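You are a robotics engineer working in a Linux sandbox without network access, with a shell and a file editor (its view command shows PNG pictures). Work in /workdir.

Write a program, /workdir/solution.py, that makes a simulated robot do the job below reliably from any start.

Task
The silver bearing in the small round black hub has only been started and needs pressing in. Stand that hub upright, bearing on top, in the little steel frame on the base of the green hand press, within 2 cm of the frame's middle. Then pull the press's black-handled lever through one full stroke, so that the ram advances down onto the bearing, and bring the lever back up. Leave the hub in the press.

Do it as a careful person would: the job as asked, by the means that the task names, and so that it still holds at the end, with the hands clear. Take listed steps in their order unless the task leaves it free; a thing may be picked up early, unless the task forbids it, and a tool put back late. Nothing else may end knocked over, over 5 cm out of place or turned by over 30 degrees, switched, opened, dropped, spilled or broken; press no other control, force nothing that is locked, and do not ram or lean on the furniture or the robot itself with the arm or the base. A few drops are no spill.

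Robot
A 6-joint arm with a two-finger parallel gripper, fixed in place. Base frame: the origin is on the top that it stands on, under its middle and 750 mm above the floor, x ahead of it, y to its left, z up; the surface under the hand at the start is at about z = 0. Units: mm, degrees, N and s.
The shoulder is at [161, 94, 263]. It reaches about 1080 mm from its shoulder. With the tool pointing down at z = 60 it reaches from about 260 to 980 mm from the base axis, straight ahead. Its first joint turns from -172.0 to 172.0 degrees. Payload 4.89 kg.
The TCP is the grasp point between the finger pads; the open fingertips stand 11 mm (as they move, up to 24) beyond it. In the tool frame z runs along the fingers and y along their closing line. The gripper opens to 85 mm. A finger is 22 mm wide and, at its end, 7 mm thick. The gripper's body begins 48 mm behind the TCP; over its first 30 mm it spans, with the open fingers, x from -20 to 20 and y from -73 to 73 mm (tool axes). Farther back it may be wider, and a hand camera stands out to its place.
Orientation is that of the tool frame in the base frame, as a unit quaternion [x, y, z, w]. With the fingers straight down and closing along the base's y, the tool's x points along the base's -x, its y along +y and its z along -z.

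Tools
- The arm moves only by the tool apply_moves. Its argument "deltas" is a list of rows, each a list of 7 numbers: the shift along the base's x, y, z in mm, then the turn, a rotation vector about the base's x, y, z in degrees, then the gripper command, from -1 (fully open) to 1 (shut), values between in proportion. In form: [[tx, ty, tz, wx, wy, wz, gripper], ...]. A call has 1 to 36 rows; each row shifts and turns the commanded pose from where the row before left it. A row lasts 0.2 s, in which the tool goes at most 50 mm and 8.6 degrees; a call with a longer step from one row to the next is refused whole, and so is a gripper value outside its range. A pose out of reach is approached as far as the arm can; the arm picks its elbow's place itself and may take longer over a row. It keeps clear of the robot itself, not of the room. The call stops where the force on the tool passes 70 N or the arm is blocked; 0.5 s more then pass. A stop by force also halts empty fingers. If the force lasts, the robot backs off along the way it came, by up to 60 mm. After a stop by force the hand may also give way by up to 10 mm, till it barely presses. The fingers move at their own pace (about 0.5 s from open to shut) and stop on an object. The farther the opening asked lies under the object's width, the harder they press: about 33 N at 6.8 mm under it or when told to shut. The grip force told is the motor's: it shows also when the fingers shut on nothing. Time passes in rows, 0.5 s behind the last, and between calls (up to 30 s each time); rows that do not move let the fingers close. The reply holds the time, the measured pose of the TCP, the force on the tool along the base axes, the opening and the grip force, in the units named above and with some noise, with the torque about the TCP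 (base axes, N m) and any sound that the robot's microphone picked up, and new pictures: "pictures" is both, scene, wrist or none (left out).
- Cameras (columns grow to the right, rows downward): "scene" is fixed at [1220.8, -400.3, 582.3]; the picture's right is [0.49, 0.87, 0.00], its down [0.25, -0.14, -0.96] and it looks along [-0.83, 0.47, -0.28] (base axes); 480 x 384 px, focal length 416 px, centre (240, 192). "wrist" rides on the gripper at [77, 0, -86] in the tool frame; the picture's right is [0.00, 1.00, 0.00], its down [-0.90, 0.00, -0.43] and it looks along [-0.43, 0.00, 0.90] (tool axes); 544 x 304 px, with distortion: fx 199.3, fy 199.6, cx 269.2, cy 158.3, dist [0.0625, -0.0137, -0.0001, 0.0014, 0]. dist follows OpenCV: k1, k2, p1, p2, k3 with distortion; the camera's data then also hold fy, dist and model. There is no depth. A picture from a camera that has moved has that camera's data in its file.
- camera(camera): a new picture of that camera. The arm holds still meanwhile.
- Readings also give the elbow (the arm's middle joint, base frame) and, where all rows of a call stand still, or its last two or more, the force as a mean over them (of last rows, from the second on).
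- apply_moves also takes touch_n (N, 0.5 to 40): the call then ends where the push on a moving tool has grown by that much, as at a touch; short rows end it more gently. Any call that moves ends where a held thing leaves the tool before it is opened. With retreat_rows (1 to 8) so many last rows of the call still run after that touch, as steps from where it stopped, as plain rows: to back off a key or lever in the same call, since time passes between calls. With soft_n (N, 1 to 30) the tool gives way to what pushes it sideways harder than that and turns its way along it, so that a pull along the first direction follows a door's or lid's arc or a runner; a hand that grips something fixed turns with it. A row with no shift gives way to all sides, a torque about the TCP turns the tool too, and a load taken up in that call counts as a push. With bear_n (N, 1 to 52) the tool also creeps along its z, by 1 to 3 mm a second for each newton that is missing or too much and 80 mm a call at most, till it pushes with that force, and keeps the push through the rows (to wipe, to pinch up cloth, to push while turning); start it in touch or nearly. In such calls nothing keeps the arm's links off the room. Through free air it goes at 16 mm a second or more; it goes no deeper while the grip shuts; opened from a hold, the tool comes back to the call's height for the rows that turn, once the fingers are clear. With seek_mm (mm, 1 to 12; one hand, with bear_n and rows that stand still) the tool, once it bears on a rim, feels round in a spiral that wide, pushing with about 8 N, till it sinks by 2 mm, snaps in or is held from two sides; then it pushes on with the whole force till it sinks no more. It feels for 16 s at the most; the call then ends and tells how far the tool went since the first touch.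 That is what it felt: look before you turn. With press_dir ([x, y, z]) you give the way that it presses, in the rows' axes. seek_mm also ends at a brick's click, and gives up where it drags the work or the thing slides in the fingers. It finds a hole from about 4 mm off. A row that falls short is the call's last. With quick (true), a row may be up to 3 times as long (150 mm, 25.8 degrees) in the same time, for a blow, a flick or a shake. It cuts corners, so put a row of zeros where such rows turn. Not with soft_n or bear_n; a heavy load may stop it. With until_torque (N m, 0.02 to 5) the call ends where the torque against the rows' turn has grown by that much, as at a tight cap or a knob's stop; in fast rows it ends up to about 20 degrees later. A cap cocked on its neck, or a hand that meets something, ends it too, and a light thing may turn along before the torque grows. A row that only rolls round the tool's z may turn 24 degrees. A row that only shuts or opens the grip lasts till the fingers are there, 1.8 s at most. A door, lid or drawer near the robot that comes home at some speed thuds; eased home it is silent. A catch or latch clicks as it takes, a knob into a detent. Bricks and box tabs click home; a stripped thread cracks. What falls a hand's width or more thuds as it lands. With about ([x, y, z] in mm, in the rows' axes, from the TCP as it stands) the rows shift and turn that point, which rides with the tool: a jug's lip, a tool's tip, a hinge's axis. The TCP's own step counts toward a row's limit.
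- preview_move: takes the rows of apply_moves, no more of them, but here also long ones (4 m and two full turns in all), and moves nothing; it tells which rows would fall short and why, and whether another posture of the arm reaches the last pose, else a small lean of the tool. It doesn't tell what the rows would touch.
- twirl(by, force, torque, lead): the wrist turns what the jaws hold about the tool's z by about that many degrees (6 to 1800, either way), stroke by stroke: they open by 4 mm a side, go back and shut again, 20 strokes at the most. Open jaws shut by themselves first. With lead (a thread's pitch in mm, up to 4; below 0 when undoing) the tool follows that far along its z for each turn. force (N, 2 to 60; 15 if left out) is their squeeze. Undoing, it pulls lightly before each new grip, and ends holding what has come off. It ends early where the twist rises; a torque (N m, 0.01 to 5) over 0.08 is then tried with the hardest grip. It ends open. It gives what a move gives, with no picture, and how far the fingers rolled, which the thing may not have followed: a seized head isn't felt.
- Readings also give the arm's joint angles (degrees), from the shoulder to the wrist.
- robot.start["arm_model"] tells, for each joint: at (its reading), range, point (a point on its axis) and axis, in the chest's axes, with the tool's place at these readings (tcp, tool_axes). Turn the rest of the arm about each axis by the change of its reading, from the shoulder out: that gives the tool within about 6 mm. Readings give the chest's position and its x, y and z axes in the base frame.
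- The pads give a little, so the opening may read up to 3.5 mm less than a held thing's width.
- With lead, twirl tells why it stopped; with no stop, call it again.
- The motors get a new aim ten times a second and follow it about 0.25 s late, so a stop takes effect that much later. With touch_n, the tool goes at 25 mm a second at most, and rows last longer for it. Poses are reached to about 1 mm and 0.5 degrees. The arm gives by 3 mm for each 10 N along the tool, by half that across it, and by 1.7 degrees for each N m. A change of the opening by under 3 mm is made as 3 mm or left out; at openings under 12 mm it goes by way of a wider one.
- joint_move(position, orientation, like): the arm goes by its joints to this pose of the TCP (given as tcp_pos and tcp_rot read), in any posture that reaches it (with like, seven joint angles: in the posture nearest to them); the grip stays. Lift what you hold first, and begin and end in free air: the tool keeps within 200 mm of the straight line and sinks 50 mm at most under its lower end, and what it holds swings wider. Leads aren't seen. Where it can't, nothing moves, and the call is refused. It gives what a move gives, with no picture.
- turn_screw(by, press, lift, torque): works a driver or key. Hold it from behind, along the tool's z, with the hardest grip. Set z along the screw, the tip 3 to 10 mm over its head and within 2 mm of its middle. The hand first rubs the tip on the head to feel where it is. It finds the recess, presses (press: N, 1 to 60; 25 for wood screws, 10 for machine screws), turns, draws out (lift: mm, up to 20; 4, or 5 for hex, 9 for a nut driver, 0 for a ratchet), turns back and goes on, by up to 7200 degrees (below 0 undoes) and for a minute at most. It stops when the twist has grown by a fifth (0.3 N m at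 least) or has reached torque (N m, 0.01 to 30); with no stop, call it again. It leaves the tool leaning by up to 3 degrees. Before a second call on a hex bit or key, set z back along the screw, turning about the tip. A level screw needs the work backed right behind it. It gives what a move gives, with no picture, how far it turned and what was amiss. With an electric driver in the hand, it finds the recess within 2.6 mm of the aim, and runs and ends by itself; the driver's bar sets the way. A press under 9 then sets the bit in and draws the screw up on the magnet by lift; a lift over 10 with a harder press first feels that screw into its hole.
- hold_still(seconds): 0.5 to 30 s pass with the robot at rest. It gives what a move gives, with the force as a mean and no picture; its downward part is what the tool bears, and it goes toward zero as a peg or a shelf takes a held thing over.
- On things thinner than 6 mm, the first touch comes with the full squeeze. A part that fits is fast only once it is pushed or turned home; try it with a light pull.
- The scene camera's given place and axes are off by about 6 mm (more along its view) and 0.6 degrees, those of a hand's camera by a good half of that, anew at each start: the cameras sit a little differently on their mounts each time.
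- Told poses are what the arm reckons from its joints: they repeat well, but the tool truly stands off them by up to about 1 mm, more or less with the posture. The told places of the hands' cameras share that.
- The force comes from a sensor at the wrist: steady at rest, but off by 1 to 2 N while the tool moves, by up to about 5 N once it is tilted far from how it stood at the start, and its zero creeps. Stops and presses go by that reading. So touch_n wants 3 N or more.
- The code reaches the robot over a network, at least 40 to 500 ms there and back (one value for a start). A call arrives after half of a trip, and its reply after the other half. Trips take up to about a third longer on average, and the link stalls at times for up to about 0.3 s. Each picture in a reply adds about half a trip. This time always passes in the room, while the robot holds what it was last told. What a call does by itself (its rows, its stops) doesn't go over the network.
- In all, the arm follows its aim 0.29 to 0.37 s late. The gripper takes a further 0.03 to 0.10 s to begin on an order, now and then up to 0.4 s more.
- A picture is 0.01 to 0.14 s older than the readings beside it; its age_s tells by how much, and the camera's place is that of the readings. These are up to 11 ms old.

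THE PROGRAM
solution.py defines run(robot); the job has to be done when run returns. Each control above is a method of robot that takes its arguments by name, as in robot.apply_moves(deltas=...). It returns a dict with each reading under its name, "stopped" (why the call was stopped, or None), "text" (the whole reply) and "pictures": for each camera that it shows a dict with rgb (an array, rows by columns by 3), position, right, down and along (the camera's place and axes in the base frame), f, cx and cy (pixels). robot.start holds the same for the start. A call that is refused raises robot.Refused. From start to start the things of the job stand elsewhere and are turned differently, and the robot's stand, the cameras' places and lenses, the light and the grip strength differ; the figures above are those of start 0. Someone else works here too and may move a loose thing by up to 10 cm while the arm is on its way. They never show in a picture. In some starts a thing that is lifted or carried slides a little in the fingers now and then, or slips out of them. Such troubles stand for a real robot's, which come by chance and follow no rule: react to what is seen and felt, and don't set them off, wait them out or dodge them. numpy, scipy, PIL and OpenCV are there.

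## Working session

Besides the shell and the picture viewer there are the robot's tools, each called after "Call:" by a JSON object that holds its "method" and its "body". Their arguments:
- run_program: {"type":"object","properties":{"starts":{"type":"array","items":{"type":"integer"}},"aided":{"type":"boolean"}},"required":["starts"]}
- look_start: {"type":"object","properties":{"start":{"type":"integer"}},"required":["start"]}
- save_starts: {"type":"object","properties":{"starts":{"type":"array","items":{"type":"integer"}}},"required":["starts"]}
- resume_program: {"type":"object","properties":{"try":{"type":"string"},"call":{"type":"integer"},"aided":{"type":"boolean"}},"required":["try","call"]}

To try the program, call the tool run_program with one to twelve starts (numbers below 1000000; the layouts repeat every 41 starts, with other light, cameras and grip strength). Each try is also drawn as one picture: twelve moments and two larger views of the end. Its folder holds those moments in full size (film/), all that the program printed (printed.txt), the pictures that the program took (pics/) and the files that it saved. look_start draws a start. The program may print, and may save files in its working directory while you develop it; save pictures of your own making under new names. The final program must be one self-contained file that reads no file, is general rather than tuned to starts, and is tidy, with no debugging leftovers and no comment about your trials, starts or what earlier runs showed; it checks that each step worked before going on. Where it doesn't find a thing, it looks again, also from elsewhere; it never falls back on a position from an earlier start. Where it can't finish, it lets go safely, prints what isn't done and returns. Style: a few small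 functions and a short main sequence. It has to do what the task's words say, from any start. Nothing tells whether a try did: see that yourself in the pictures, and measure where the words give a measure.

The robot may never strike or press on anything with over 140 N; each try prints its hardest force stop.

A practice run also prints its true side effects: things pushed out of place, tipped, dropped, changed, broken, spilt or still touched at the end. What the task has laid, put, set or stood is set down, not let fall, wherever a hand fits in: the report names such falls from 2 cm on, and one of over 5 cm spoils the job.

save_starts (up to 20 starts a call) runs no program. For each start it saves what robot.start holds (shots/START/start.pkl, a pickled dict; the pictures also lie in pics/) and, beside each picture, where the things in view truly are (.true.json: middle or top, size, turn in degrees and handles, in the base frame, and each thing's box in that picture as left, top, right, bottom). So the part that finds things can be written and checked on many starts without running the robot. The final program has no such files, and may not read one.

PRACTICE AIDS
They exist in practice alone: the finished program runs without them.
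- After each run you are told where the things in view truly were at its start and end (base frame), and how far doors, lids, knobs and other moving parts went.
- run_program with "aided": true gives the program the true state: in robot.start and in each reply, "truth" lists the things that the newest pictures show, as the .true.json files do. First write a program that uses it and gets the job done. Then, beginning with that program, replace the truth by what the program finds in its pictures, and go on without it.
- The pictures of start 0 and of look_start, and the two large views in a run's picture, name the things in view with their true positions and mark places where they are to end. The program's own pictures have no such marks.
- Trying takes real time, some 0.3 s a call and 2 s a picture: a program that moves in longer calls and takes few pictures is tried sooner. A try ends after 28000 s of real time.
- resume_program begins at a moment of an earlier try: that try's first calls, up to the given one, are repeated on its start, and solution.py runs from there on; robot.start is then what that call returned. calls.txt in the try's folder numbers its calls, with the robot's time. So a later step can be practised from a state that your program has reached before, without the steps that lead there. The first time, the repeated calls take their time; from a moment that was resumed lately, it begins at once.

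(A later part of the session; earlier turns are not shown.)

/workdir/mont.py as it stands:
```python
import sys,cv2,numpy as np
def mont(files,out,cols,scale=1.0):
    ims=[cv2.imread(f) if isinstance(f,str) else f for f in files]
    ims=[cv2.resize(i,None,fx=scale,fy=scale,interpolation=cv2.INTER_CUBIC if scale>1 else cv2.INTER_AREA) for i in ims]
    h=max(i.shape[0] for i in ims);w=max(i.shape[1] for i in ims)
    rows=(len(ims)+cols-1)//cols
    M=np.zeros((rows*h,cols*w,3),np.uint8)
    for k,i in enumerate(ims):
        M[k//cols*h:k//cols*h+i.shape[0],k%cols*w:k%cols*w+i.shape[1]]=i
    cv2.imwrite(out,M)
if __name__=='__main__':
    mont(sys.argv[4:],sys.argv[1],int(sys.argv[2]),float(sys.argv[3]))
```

View /workdir/tmp/a.jpg

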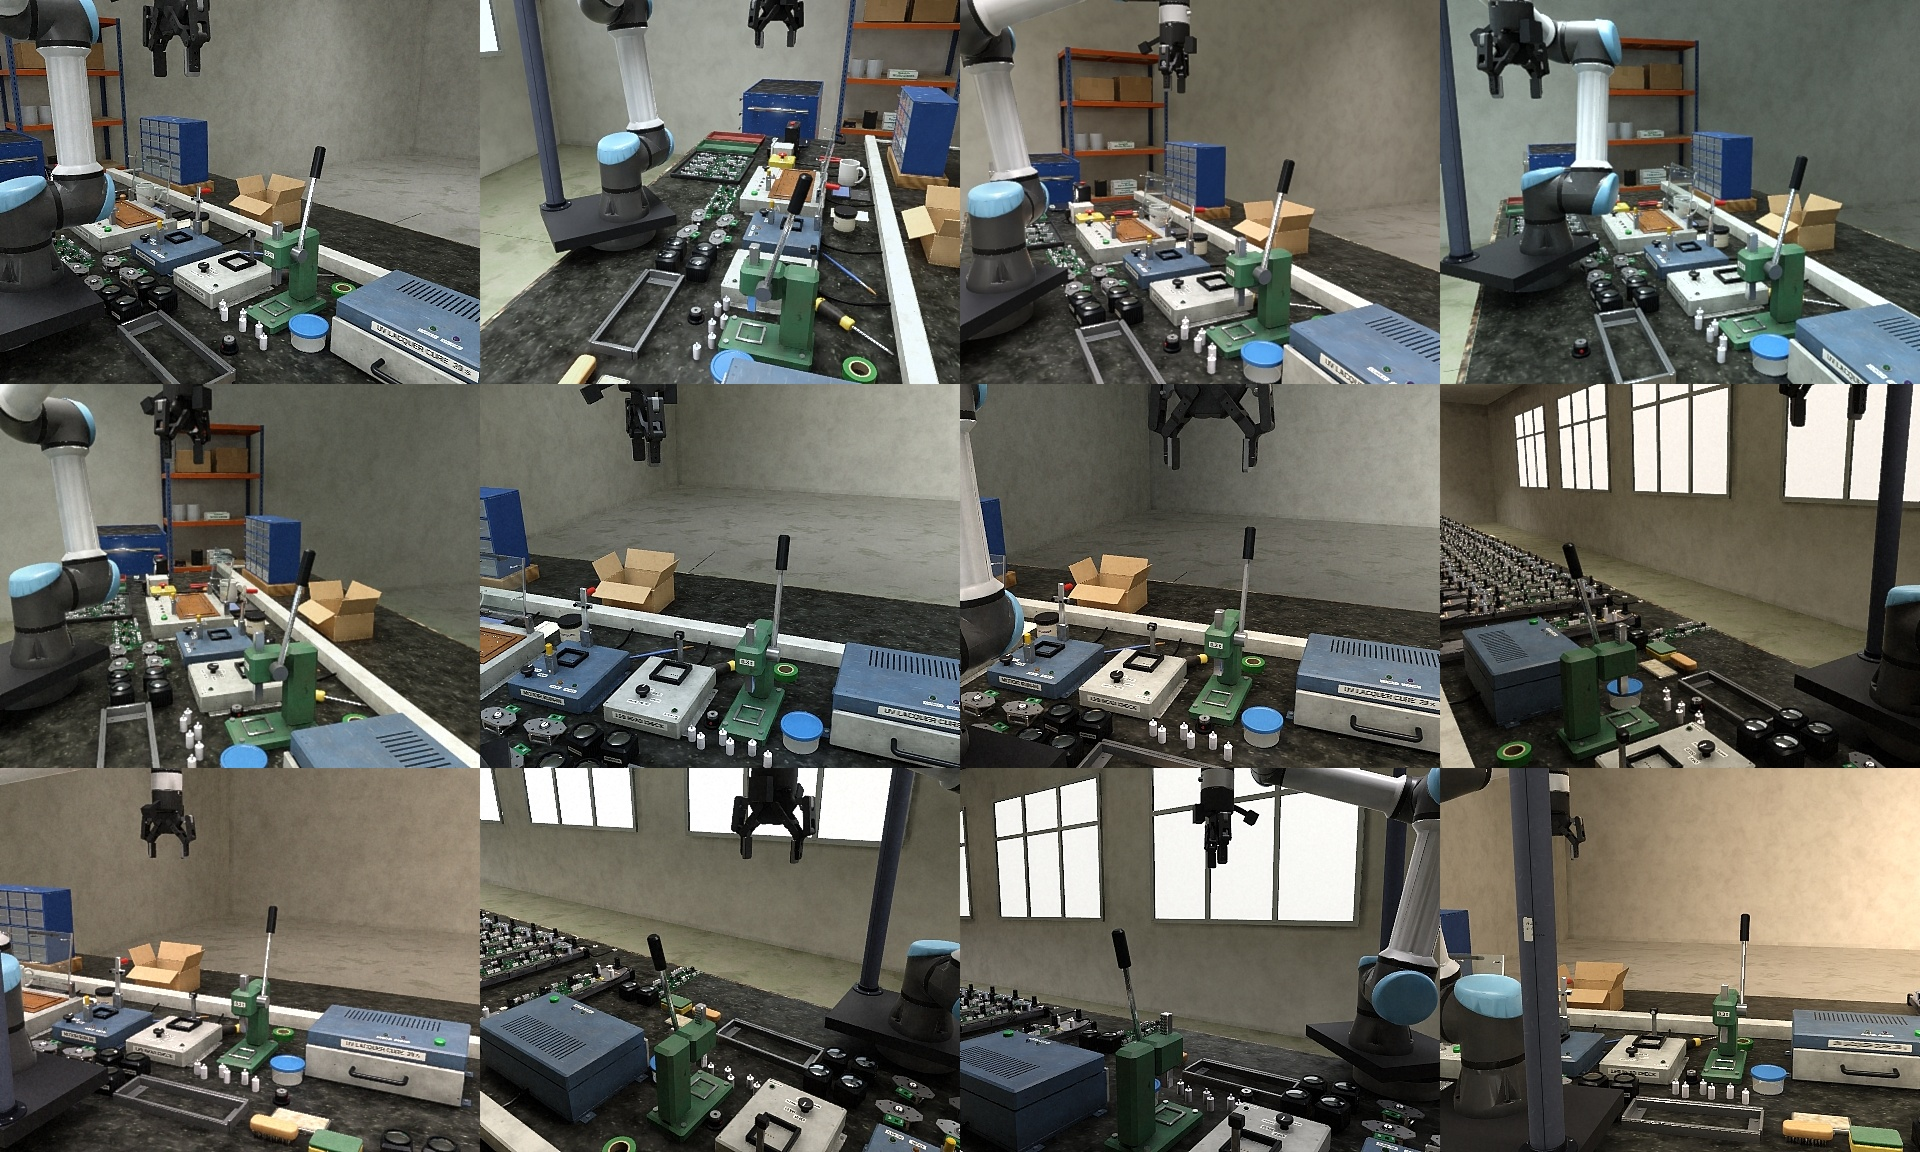

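View /workdir/tmp/b.jpg

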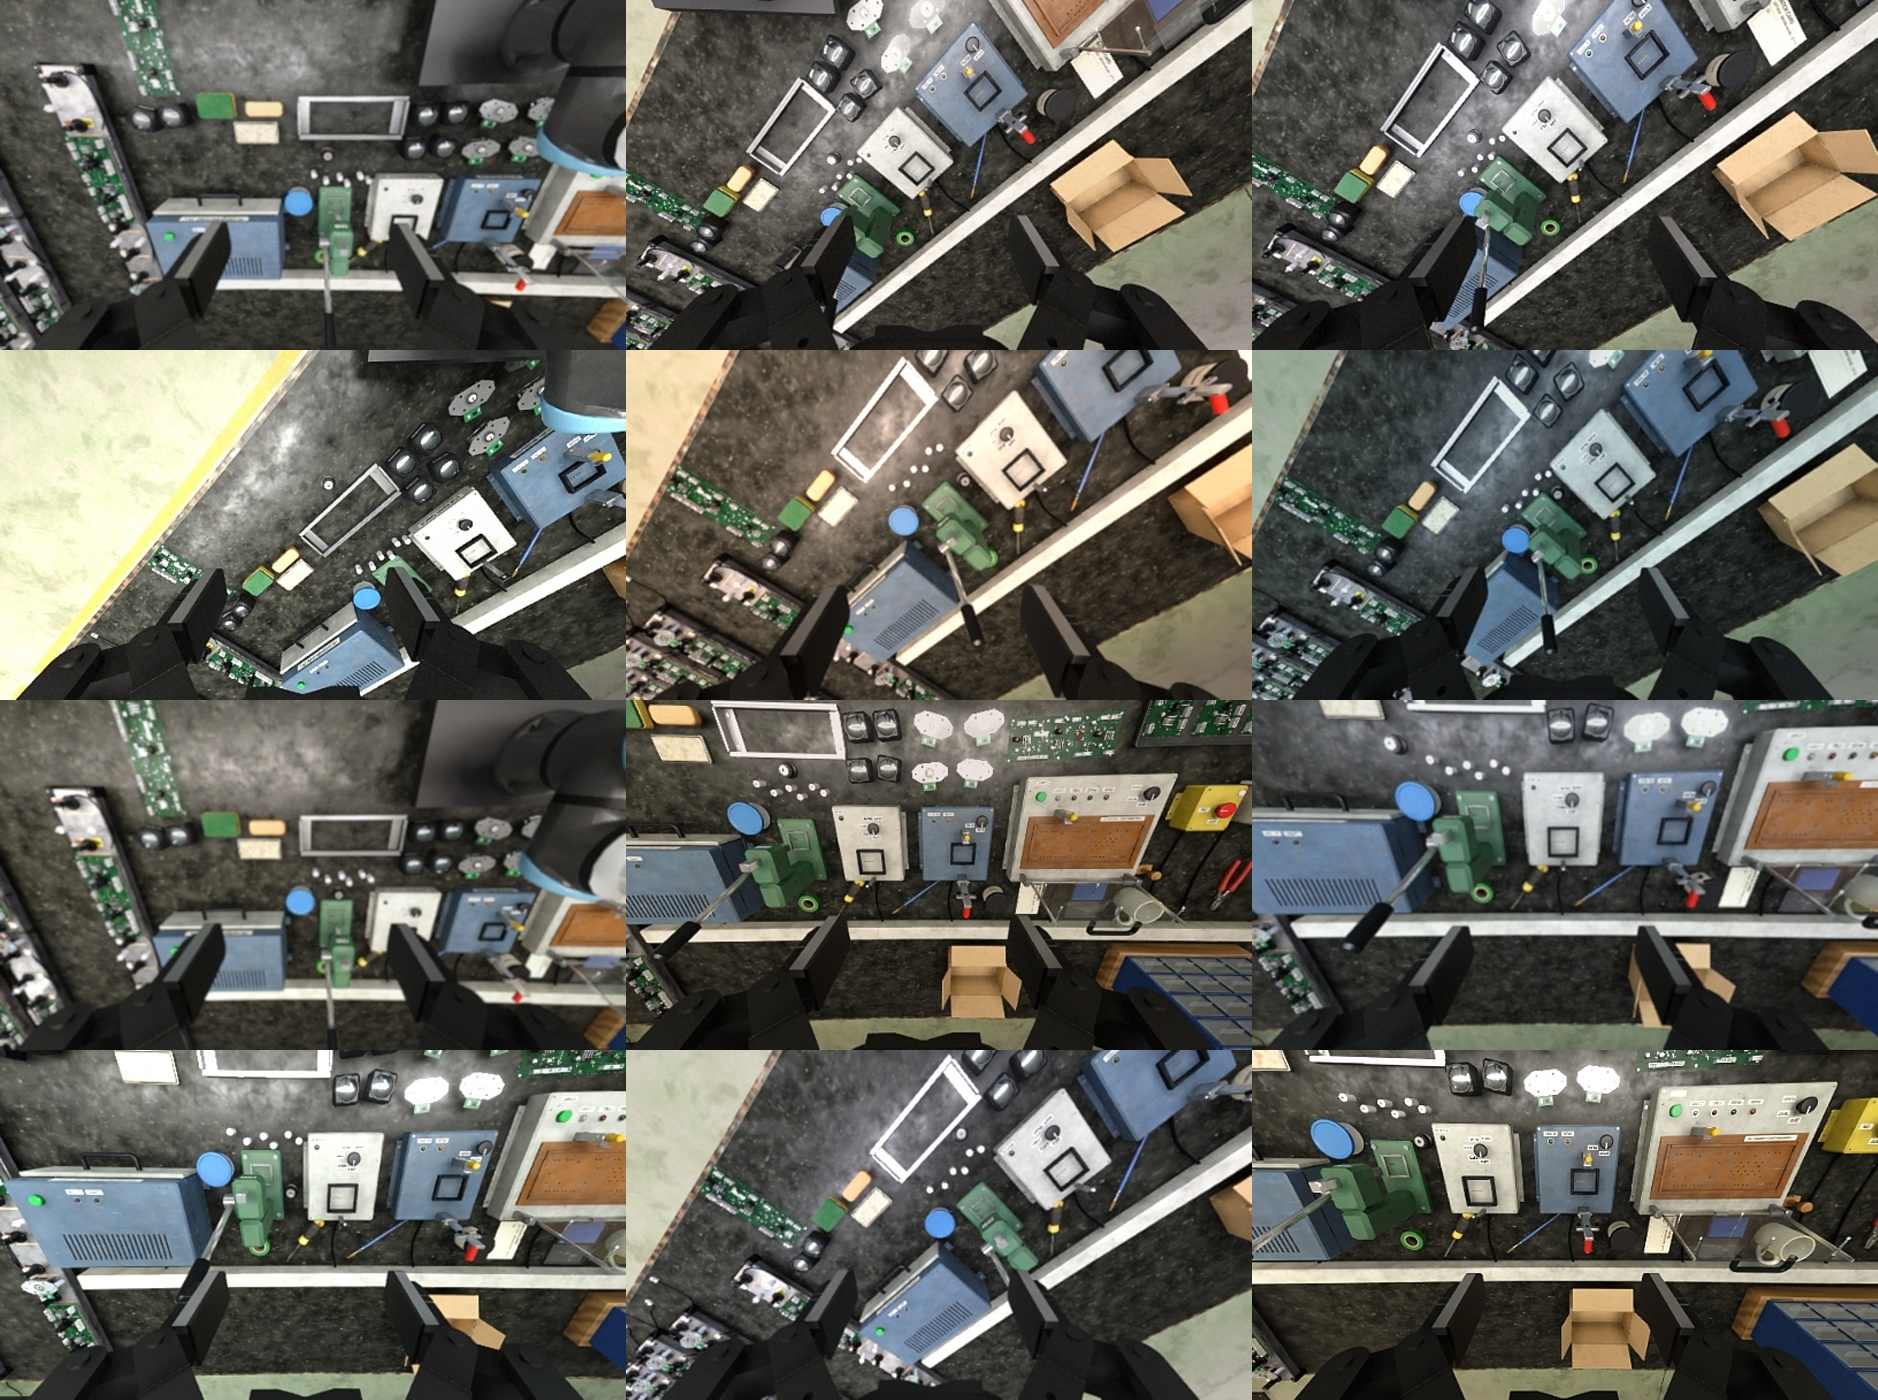

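```bash
cd /workdir; cat > lib0.py <<'E'
import numpy as np, cv2
from scipy.spatial.transform import Rotation as Rot

class Arm:
    def __init__(s, robot):
        s.robot=robot; s.last=robot.start; s.grip=-1.0
        s.sync()
    def sync(s):
        s.p=np.array(s.last['tcp_pos'],float); s.R=Rot.from_quat(s.last['tcp_rot'])
    def rows(s,poses,step=45,turn=8):
        p,R=s.p,s.R; out=[]
        for q,Q in poses:
            d=np.array(q,float)-p; w=np.degrees((Q*R.inv()).as_rotvec())
            n=max(1,int(np.ceil(max(np.linalg.norm(d)/step,np.linalg.norm(w)/turn))))
            out+=[[*map(float,d/n),*map(float,w/n),s.grip]]*n
            p,R=np.array(q,float),Q
        return out
    def go(s,poses,step=45,turn=8,pictures=None,**kw):
        s.sync()
        rows=s.rows(poses,step,turn)
        while rows:
            a,rows=rows[:36],rows[36:]
            k=dict(kw)
            if pictures and not rows: k['pictures']=pictures
            s.last=s.robot.apply_moves(deltas=a,**k)
            if s.last['stopped']:
                print('STOPPED',s.last['stopped']);break
        s.sync()
        return s.last

def tool(az,tilt,flip=False):
    R=Rot.from_euler('z',az,degrees=True)*Rot.from_euler('y',180-tilt,degrees=True)
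    return R*Rot.from_euler('z',180,degrees=True) if flip else R
def truth(r,name):
    for t in r['truth']:
        if name in t['name']: return t
def view(target,az,tilt,dist):
    R=tool(az,tilt)
    cam=np.array(target,float)-dist*R.apply([-0.43,0,0.90])
    return cam-R.apply([77,0,-86]),R
E
cat lib0.py > solution.py; cat >> solution.py <<'E'
def run(robot):
    print(robot.start['truth'])
    a=Arm(robot)
    an=truth(robot.start,'anvil'); A=np.array(an['top']); yaw=an['yaw']+90
    H=np.array(truth(robot.start,'hub')['centre'])
    Z=Rot.from_euler('z',yaw,degrees=True)
    P=lambda u,v,z: np.array([A[0],A[1],0])+Z.apply([u,v,z])
    vs=[view(P(-120,0,0),yaw,-25,520),view(P(-170,0,0),yaw,-25,330),view(P(0,0,25),yaw,0,330),view(P(0,0,25),yaw,15,230),view(P(0,0,25),yaw,25,190),
        view(P(0,0,120),yaw,45,260),view(P(0,0,250),yaw,50,330),view(P(0,0,200),yaw+45,40,330),view(P(20,0,150),yaw+90,25,330),view(P(0,0,200),yaw+45,40,360),
        view(P(0,0,100),yaw+45,25,280),view(P(0,0,100),yaw,25,300),view(P(0,0,100),yaw-45,25,280),view(P(0,0,100),yaw-90,30,280),view(P(0,0,100),yaw-45,25,340),
        view(H,yaw,-25,220),view(H,yaw,0,200),view(H,yaw,20,190)]
    for v in vs:
        r=a.go([v],pictures='both')
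        print(np.round(v[0],1),r['tcp_pos'],r['joint angles'],r['ft_force'])
    print(r['text'])
    print(r.keys())
E
```

```text
(no output)
```

Call:
{"method": "run_program", "body": {"starts": [1], "aided": true}}

```text
start 1: the program ran to its end; ended at 41 s after 18 calls; force stops 0; side effects: none; picture: runs/003_start1/film.png
truly, at the start (base frame, mm): red-dot spindle hub middle [338.0, -399.0, 11.0], turned 83.0 degrees; press anvil top [500.0, -370.0, 25.0], turned -90.0 degrees; press lever middle [567.0, -410.0, 326.0], turned to -0.0 degrees (shut 0.0, open 110.0)
truly, at the end (base frame, mm): red-dot spindle hub middle [338.0, -399.0, 11.0], turned 83.0 degrees; press anvil top [500.0, -370.0, 25.0], turned -90.0 degrees; press lever middle [567.0, -410.0, 326.0], turned to -0.0 degrees (shut 0.0, open 110.0); red-dot hub bearing middle [338.0, -399.0, 25.0], slid to 0.0 (shut 0.0, open 7.0); white spacer middle [399.0, -438.0, 18.0], turned -90.0 degrees; white spacer middle [408.0, -359.0, 18.0], turned -90.0 degrees; white spacer middle [420.0, -401.0, 18.0], turned -90.0 degrees; white spacer middle [429.0, -336.0, 18.0], turned -90.0 degrees; white spacer middle [404.0, -298.0, 18.0], turned -90.0 degrees; white spacer middle [418.0, -272.0, 18.0], turned -90.0 degrees; lid middle [486.0, -485.0, 41.0], turned -90.0 degrees; board brush middle [210.0, -570.0, 17.0], turned -90.0 degrees; press ram middle [500.0, -370.0, 165.0], slid to 0.0 (shut 0.0, open 50.0); parts tub middle [486.0, -485.0, 21.0], turned -90.0 degrees; alcohol pad middle [276.0, -600.0, 7.0], turned -90.0 degrees; lamp head middle [315.0, -165.0, 28.0], turned -87.0 degrees
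truly, parts that move: press lever turns from 0 (shut) to 110 (open) degrees: -0 at the start, -0 to -0 on the way, -0 at the end; press ram slides from 0 (shut) to 50 (open) mm: 0 at the start, 0 to 0 on the way, 0 at the end; red-dot hub bearing slides from 0 (shut) to 7 (open) mm: 0 at the start, 0 to 0 on the way, 0 at the end; colour dial turns from 0 (shut) to 200 (open) degrees: 0 at the start, 0 to 0 on the way, 0 at the end; curing box drawer slides from 0 (shut) to 170 (open) mm: 0 at the start, 0 to 0 on the way, 0 at the end
 360.4 -370.   218.7] [360.6, -370.7, 218.7] [-56.8, 14.3, 0.0, 108.4, 108.1, 110.7, -54.2] [0.1, -0.2, -0.2]
[ 435.1 -370.   236. ] [434.9, -370.4, 236.8] [-59.2, 9.9, 0.0, 111.5, 121.9, 90.3, -59.0] [-0.3, 0.8, -0.6]
[ 447.5 -370.   136.2] [447.4, -369.0, 136.2] [-64.6, 18.1, 0.0, 123.7, 148.2, 76.3, -63.7] [0.3, 0.1, 1.4]
[ 459.8 -370.   100. ] [460.0, -370.4, 99.0] [-67.6, 24.7, 0.0, 127.9, 162.5, 66.9, -66.0] [0.9, 0.0, 1.4]
[ 370.7 -370.   200. ] [370.6, -370.3, 200.4] [-89.2, 5.5, 0.0, 138.6, 145.5, 44.8, -88.6] [1.8, 0.2, 1.6]
[ 296.6 -370.   335.9] [296.5, -369.6, 336.1] [-103.0, -14.6, 0.0, 127.9, 98.2, 42.1, -109.9] [2.0, 0.7, 1.4]
[ 368.9 -501.1  319.9] [369.2, -501.3, 319.4] [-84.0, 22.6, 0.0, 82.8, 77.3, 60.0, -136.7] [1.8, 1.1, 2.4]
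[ 520.  -518.   313.8] [519.7, -518.4, 314.3] [-63.5, 40.7, 0.0, 51.2, 69.1, 79.0, -155.8] [1.0, 0.8, 1.0]
[ 349.7 -520.3  332.3] [350.4, -519.3, 332.1] [-85.8, 23.6, 0.0, 79.1, 74.3, 61.0, -138.3] [1.9, 0.4, 2.2]
[ 422.6 -447.4  232.1] [421.8, -448.1, 232.2] [-73.9, 19.4, 0.0, 99.6, 105.9, 68.3, -121.5] [0.8, 0.7, 1.4]
[ 375.1 -370.   244.8] [375.8, -370.4, 244.5] [-78.5, -1.2, 0.0, 127.8, 132.0, 65.3, -77.1] [0.8, -0.3, 1.1]
[ 422.6 -292.6  232.1] [422.0, -292.3, 232.0] [-59.0, -4.2, 0.0, 139.0, 158.9, 83.9, -12.9] [0.0, -0.6, 0.4]
[ 500.  -249.4  222.1] [499.9, -249.1, 222.6] [-33.2, 9.4, 0.0, 126.4, 153.4, 114.9, 53.0] [-0.6, -1.0, -1.6]
[ 389.9 -259.9  270.1] [390.4, -259.1, 269.8] [-60.7, -17.2, 0.0, 141.4, 148.2, 83.5, -14.3] [1.1, -0.3, -0.2]
[ 369.4 -399.   119.9] [369.4, -399.7, 118.9] [-57.5, 26.4, 0.0, 109.6, 121.8, 111.2, -54.8] [0.0, -0.1, -1.5]
[ 329. -399.  105.] [328.8, -399.2, 105.6] [-72.4, 18.3, 0.0, 126.1, 144.5, 89.7, -72.2] [0.0, 0.1, -0.1]
[ 304.5 -399.    89.3] [305.0, -398.9, 88.5] [-86.0, 18.7, 0.0, 135.1, 155.3, 70.0, -85.9] [0.9, -0.1, 1.4]
time_s: 40.2
tcp_pos: [305.0, -398.9, 88.5]
tcp_rot: [-0.002, 0.985, 0.0, 0.174]
ft_force: [0.9, -0.1, 1.4]
torque: [0.01, 0.18, 0.01]
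gripper_width: 85.0
grip_force: 0.1
joint angles: [-86.0, 18.7, 0.0, 135.1, 155.3, 70.0, -85.9]
elbow: [76.9, -135.8, 665.0]
joints allow a turn about the tool's z of: [260.0, -90.0]
chest position: [0.0, -0.1, 262.9]
chest axes: [[1.0, 0.0, 0.0], [0.0, 1.0, 0.0], [0.0, 0.0, 1.0]]
dict_keys(['stopped', 'text', 'time_s', 'tcp_pos', 'tcp_rot', 'ft_force', 'torque', 'gripper_width', 'grip_force', 'joint angles', 'elbow', "joints allow a turn about the tool's z of", 'chest position', 'chest axes', 'truth', 'pictures'])
```

```bash
cd /workdir; ls runs/003_start1 runs/003_start1/pics | head -80; head -c 1500 runs/003_start1/printed.txt; python3 mont.py tmp/a.jpg 3 1.2 $(ls runs/003_start1/pics/*wrist.png | tail -18 | head -9);python3 mont.py tmp/b.jpg 3 1.2 $(ls runs/003_start1/pics/*wrist.png | tail -9)
```

```text
runs/003_start1:
calls.txt
film
film.png
pics
printed.txt
solution.py

runs/003_start1/pics:
000_scene.json
000_scene.png
000_wrist.json
000_wrist.png
001_scene.json
001_scene.png
001_wrist.json
001_wrist.png
002_scene.json
002_scene.png
002_wrist.json
002_wrist.png
003_scene.json
003_scene.png
003_wrist.json
003_wrist.png
004_scene.json
004_scene.png
004_wrist.json
004_wrist.png
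005_scene.json
005_scene.png
005_wrist.json
005_wrist.png
006_scene.json
006_scene.png
006_wrist.json
006_wrist.png
007_scene.json
007_scene.png
007_wrist.json
007_wrist.png
008_scene.json
008_scene.png
008_wrist.json
008_wrist.png
009_scene.json
009_scene.png
009_wrist.json
009_wrist.png
010_scene.json
010_scene.png
010_wrist.json
010_wrist.png
011_scene.json
011_scene.png
011_wrist.json
011_wrist.png
012_scene.json
012_scene.png
012_wrist.json
012_wrist.png
013_scene.json
013_scene.png
013_wrist.json
013_wrist.png
014_scene.json
014_scene.png
014_wrist.json
014_wrist.png
015_scene.json
015_scene.png
015_wrist.json
015_wrist.png
016_scene.json
016_scene.png
016_wrist.json
016_wrist.png
017_scene.json
017_scene.png
017_wrist.json
[{'name': 'red-dot spindle hub', 'centre': [338.0, -399.0, 11.0], 'size': [40.0, 40.0, 22.0], 'yaw': 83.0, 'tilt': 0, 'foot_top_z': [0.0, 22.0]}, {'name': 'press anvil', 'top': [500.0, -370.0, 25.0], 'size': [45.0, 45.0], 'yaw': -90.0}, {'name': 'press lever', 'centre': [567.0, -410.0, 326.0], 'handles': [[579.0, -410.0, 373.0]], 'moves': 'turns', 'axis': [0.0, -1.0, 0.0], 'pivot': [528.0, -410.0, 168.0], 'now': -0.0, 'shut_open': [0.0, 110.0]}]
[ 408.6 -370.   408.2] [409.0, -369.2, 408.1] [-52.6, 10.9, 0.0, 82.8, 77.8, 109.7, -49.9] [0.1, -0.2, -1.1]
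[ 360.4 -370.   218.7] [360.6, -370.7, 218.7] [-56.8, 14.3, 0.0, 108.4, 108.1, 110.7, -54.2] [0.1, -0.2, -0.2]
[ 435.1 -370.   236. ] [434.9, -370.4, 236.8] [-59.2, 9.9, 0.0, 111.5, 121.9, 90.3, -59.0] [-0.3, 0.8, -0.6]
[ 447.5 -370.   136.2] [447.4, -369.0, 136.2] [-64.6, 18.1, 0.0, 123.7, 148.2, 76.3, -63.7] [0.3, 0.1, 1.4]
[ 459.8 -370.   100. ] [460.0, -370.4, 99.0] [-67.6, 24.7, 0.0, 127.9, 162.5, 66.9, -66.0] [0.9, 0.0, 1.4]
[ 370.7 -370.   200. ] [370.6, -370.3, 200.4] [-89.2, 5.5, 0.0, 138.6, 145.5, 44.8, -88.6] [1.8, 0.2, 1.6]
[ 296.6 -370.   335.9] [296.5, -369.6, 336.1] [-103.0, -14.6, 0.0, 127.9, 98.2, 42.1, -109.9] [2.0, 0.7, 1.4]
[ 368.9 -501.1  319.9] [369.2, -501.3, 319.4] [-84.0, 22.6, 0.0, 82.8, 77.3, 60.0, -136.7] [1.8, 1.1, 2.4]
[ 520.  -518.   313.8] [519.7, -518.4, 314.3] [-63.5, 40.7, 0.0, 51.2, 69.1, 79.0, -155.8] [1.0, 0.8, 1.0]
[ 349.7 -520.3  332.3] [350.4, -519.3, 332.1] [-85.8, 23.6, 0.0, 79.1, 74.3
```

View /workdir/tmp/a.jpg

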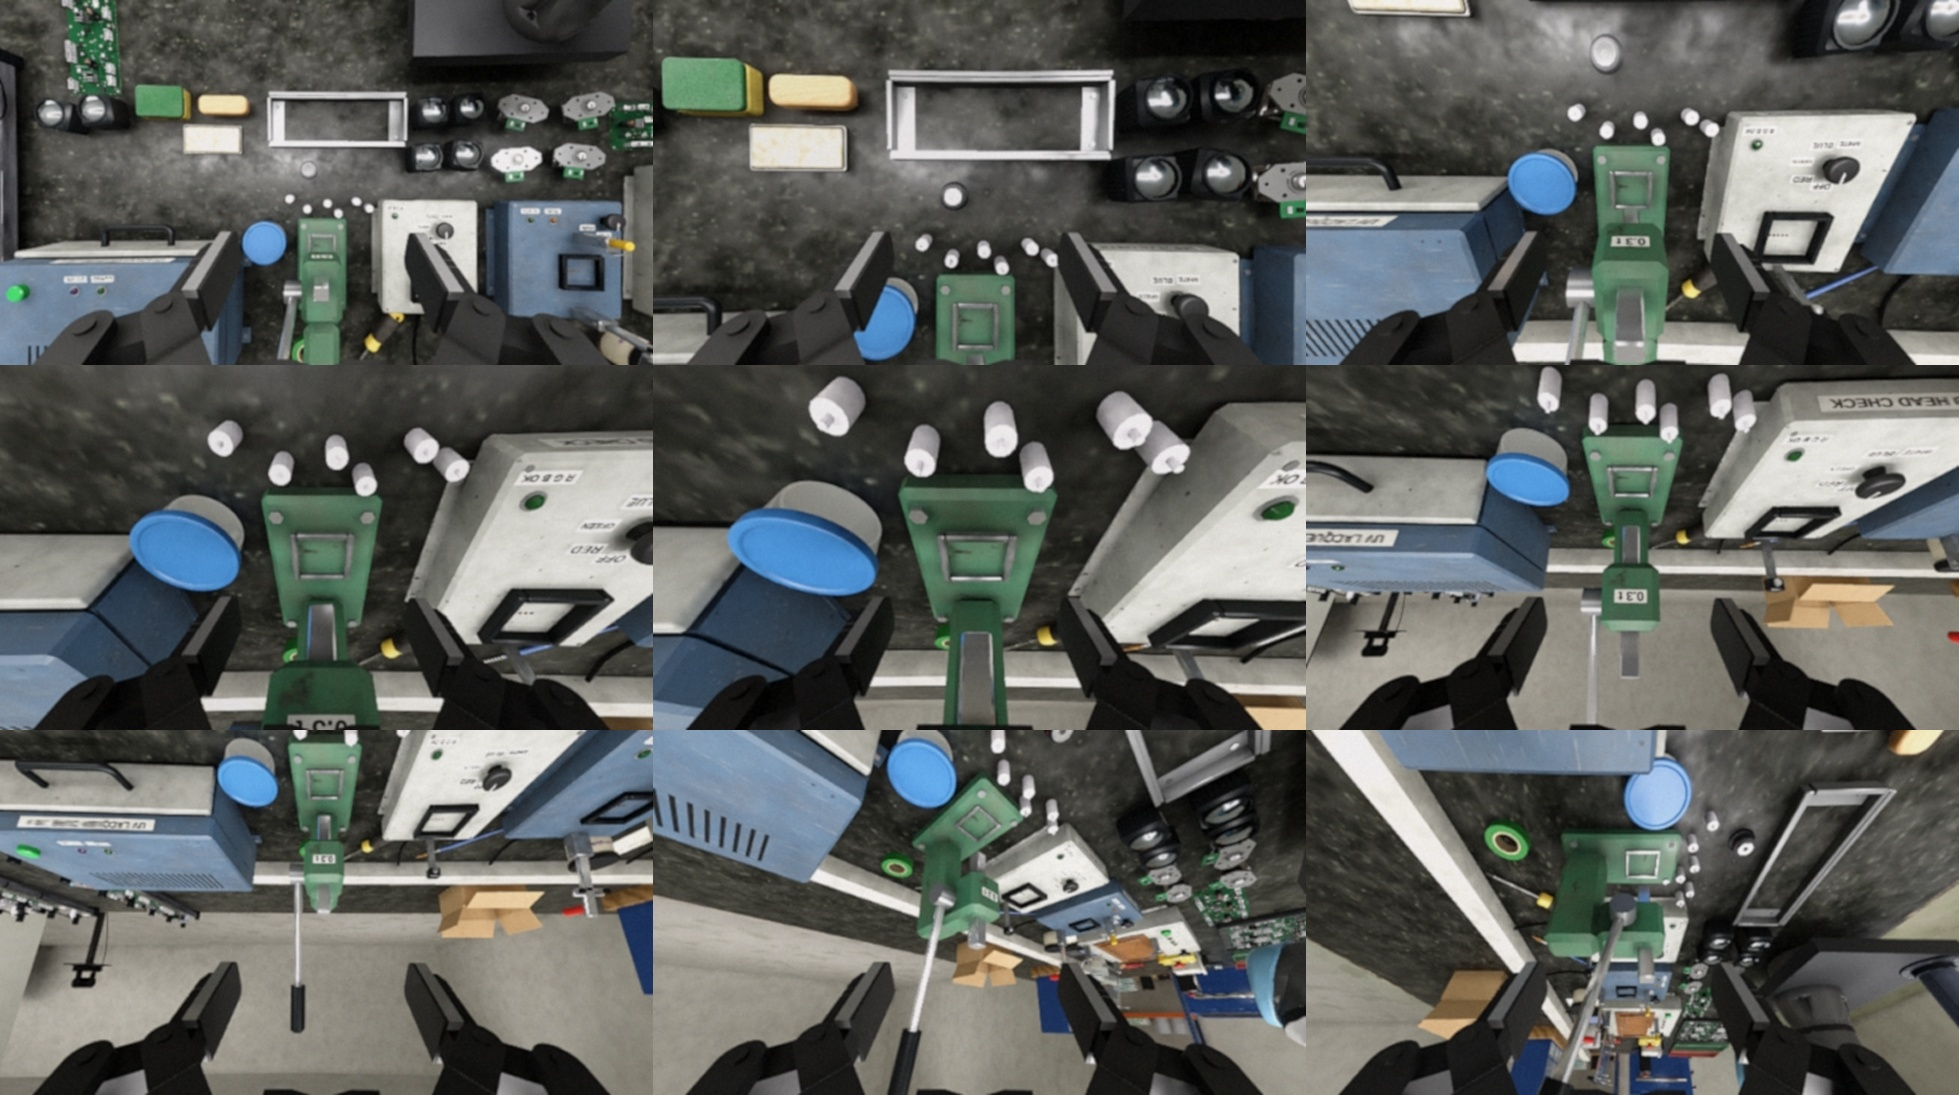

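View /workdir/tmp/b.jpg

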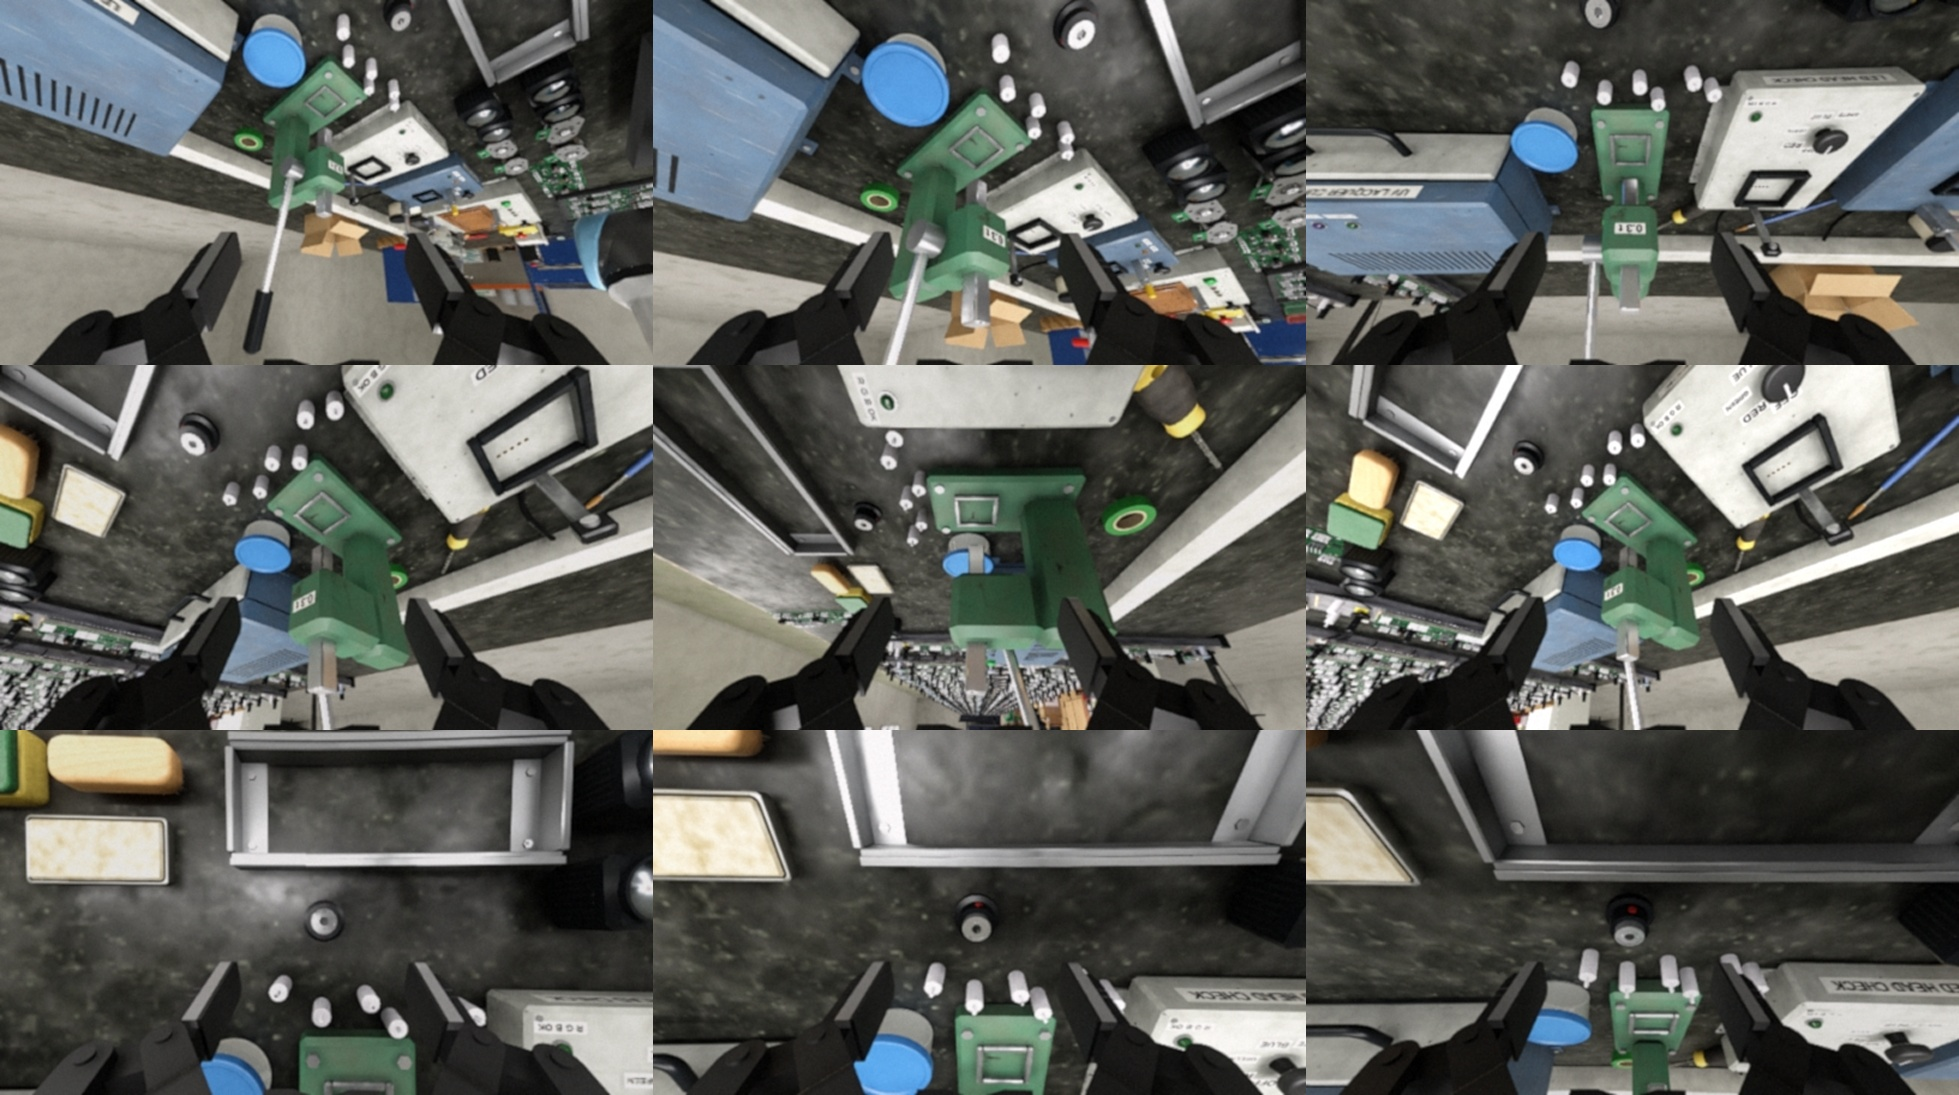

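```bash
cd /workdir; cat > dev.py <<'E'
import json,cv2,numpy as np,pickle,glob
from mont import mont
def load(path):
    d=json.load(open(path.replace('.png','.json')))
    for k in('position','right','down','along','dist'):
        if k in d: d[k]=np.array(d[k],float)
    d['rgb']=cv2.imread(path)[:,:,::-1].copy()
    return d
def project(c,P):
    P=np.asarray(P,float); d=P-c['position']
    z=d@c['along']; x=d@c['right']/z; y=d@c['down']/z
    if 'dist' in c:
        k1,k2,p1,p2,k3=c['dist']; r=x*x+y*y; g=1+r*(k1+r*(k2+r*k3))
        x,y=x*g+2*p1*x*y+p2*(r+2*x*x), y*g+p1*(r+2*y*y)+2*p2*x*y
    return np.stack([c['cx']+c['f']*x,c['cy']+c.get('fy',c['f'])*y],-1)
def rectify(c,o,a,b,ra,rb,res):
    A=np.arange(ra[0],ra[1],res*np.sign(ra[1]-ra[0]));B=np.arange(rb[0],rb[1],res*np.sign(rb[1]-rb[0]))
    P=np.array(o,float)+A[None,:,None]*np.array(a,float)+B[:,None,None]*np.array(b,float)
    uv=project(c,P).astype(np.float32)
    return cv2.remap(c['rgb'],uv[...,0],uv[...,1],cv2.INTER_CUBIC)[:,:,::-1].copy()
def grid(im,ra,rb,res,st=10,lab=20):
    ov=im.copy()
    for a in range(int(np.ceil(min(ra)/st))*st,int(max(ra)),st):
        x=int(round(abs(a-ra[0])/res)); cv2.line(ov,(x,0),(x,im.shape[0]),(0,255,255),1)
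    for b in range(int(np.ceil(min(rb)/st))*st,int(max(rb)),st):
        y=int(round(abs(b-rb[0])/res)); cv2.line(ov,(0,y),(im.shape[1],y),(0,255,255),1)
    im=cv2.addWeighted(im,.8,ov,.2,0)
    for a in range(int(np.ceil(min(ra)/lab))*lab,int(max(ra)),lab):
        cv2.putText(im,str(a),(int(abs(a-ra[0])/res)-8,12),0,.4,(0,255,255))
    for b in range(int(np.ceil(min(rb)/lab))*lab,int(max(rb)),lab):
        cv2.putText(im,str(b),(0,int(abs(b-rb[0])/res)+4),0,.4,(0,255,255))
    return im
def rg(c,o,a,b,ra,rb,res,st=10,lab=20,gam=1):
    im=rectify(c,o,a,b,ra,rb,res)
    if gam!=1: im=(255*(im/255.)**gam).astype(np.uint8)
    return grid(im,ra,rb,res,st,lab)
E
python3 - <<'E'
from dev import *
W=lambda i:load(f'runs/003_start1/pics/{i:03d}_wrist.png')
S=lambda i:load(f'runs/003_start1/pics/{i:03d}_scene.png')
X,Y,Z=np.eye(3)
ims=[rg(W(5),[500,-370,25],Y,X,(-60,60),(-80,50),.2),rg(W(4),[500,-370,25],Y,X,(-60,60),(-80,50),.2),rg(W(11),[500,-370,25],Y,X,(-60,60),(-80,50),.2),
rg(W(14),[500,-370,25],Y,X,(-60,60),(-80,50),.2),rg(W(2),[500,-370,25],Y,X,(-60,60),(-80,50),.2),rg(W(13),[500,-370,25],Y,X,(-120,120),(-100,160),.4)]
mont(ims,'tmp/a.jpg',3)
ims=[rg(W(16),[338,-399,29],Y,X,(-30,30),(-30,30),.125,5,10,.6),rg(W(17),[338,-399,29],Y,X,(-30,30),(-35,25),.125,5,10,.6),rg(W(18),[338,-399,29],Y,X,(-30,30),(-45,15),.125,5,10,.6),
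rg(S(0),[338,-399,0],S(0)['right'],Z,(-30,30),(45,-15),.125,5,10,.6),rg(W(13),[338,-399,29],Y,X,(-30,30),(-30,30),.125,5,10,.6),rg(W(11),[338,-399,29],Y,X,(-30,30),(-30,30),.125,5,10,.6)]
mont(ims,'tmp/b.jpg',3)
mont([S(i)['rgb'][60:,100:420,::-1] for i in (5,6,9,16,17,18)],'tmp/c.jpg',3,2)
E
```

```text
(no output)
```

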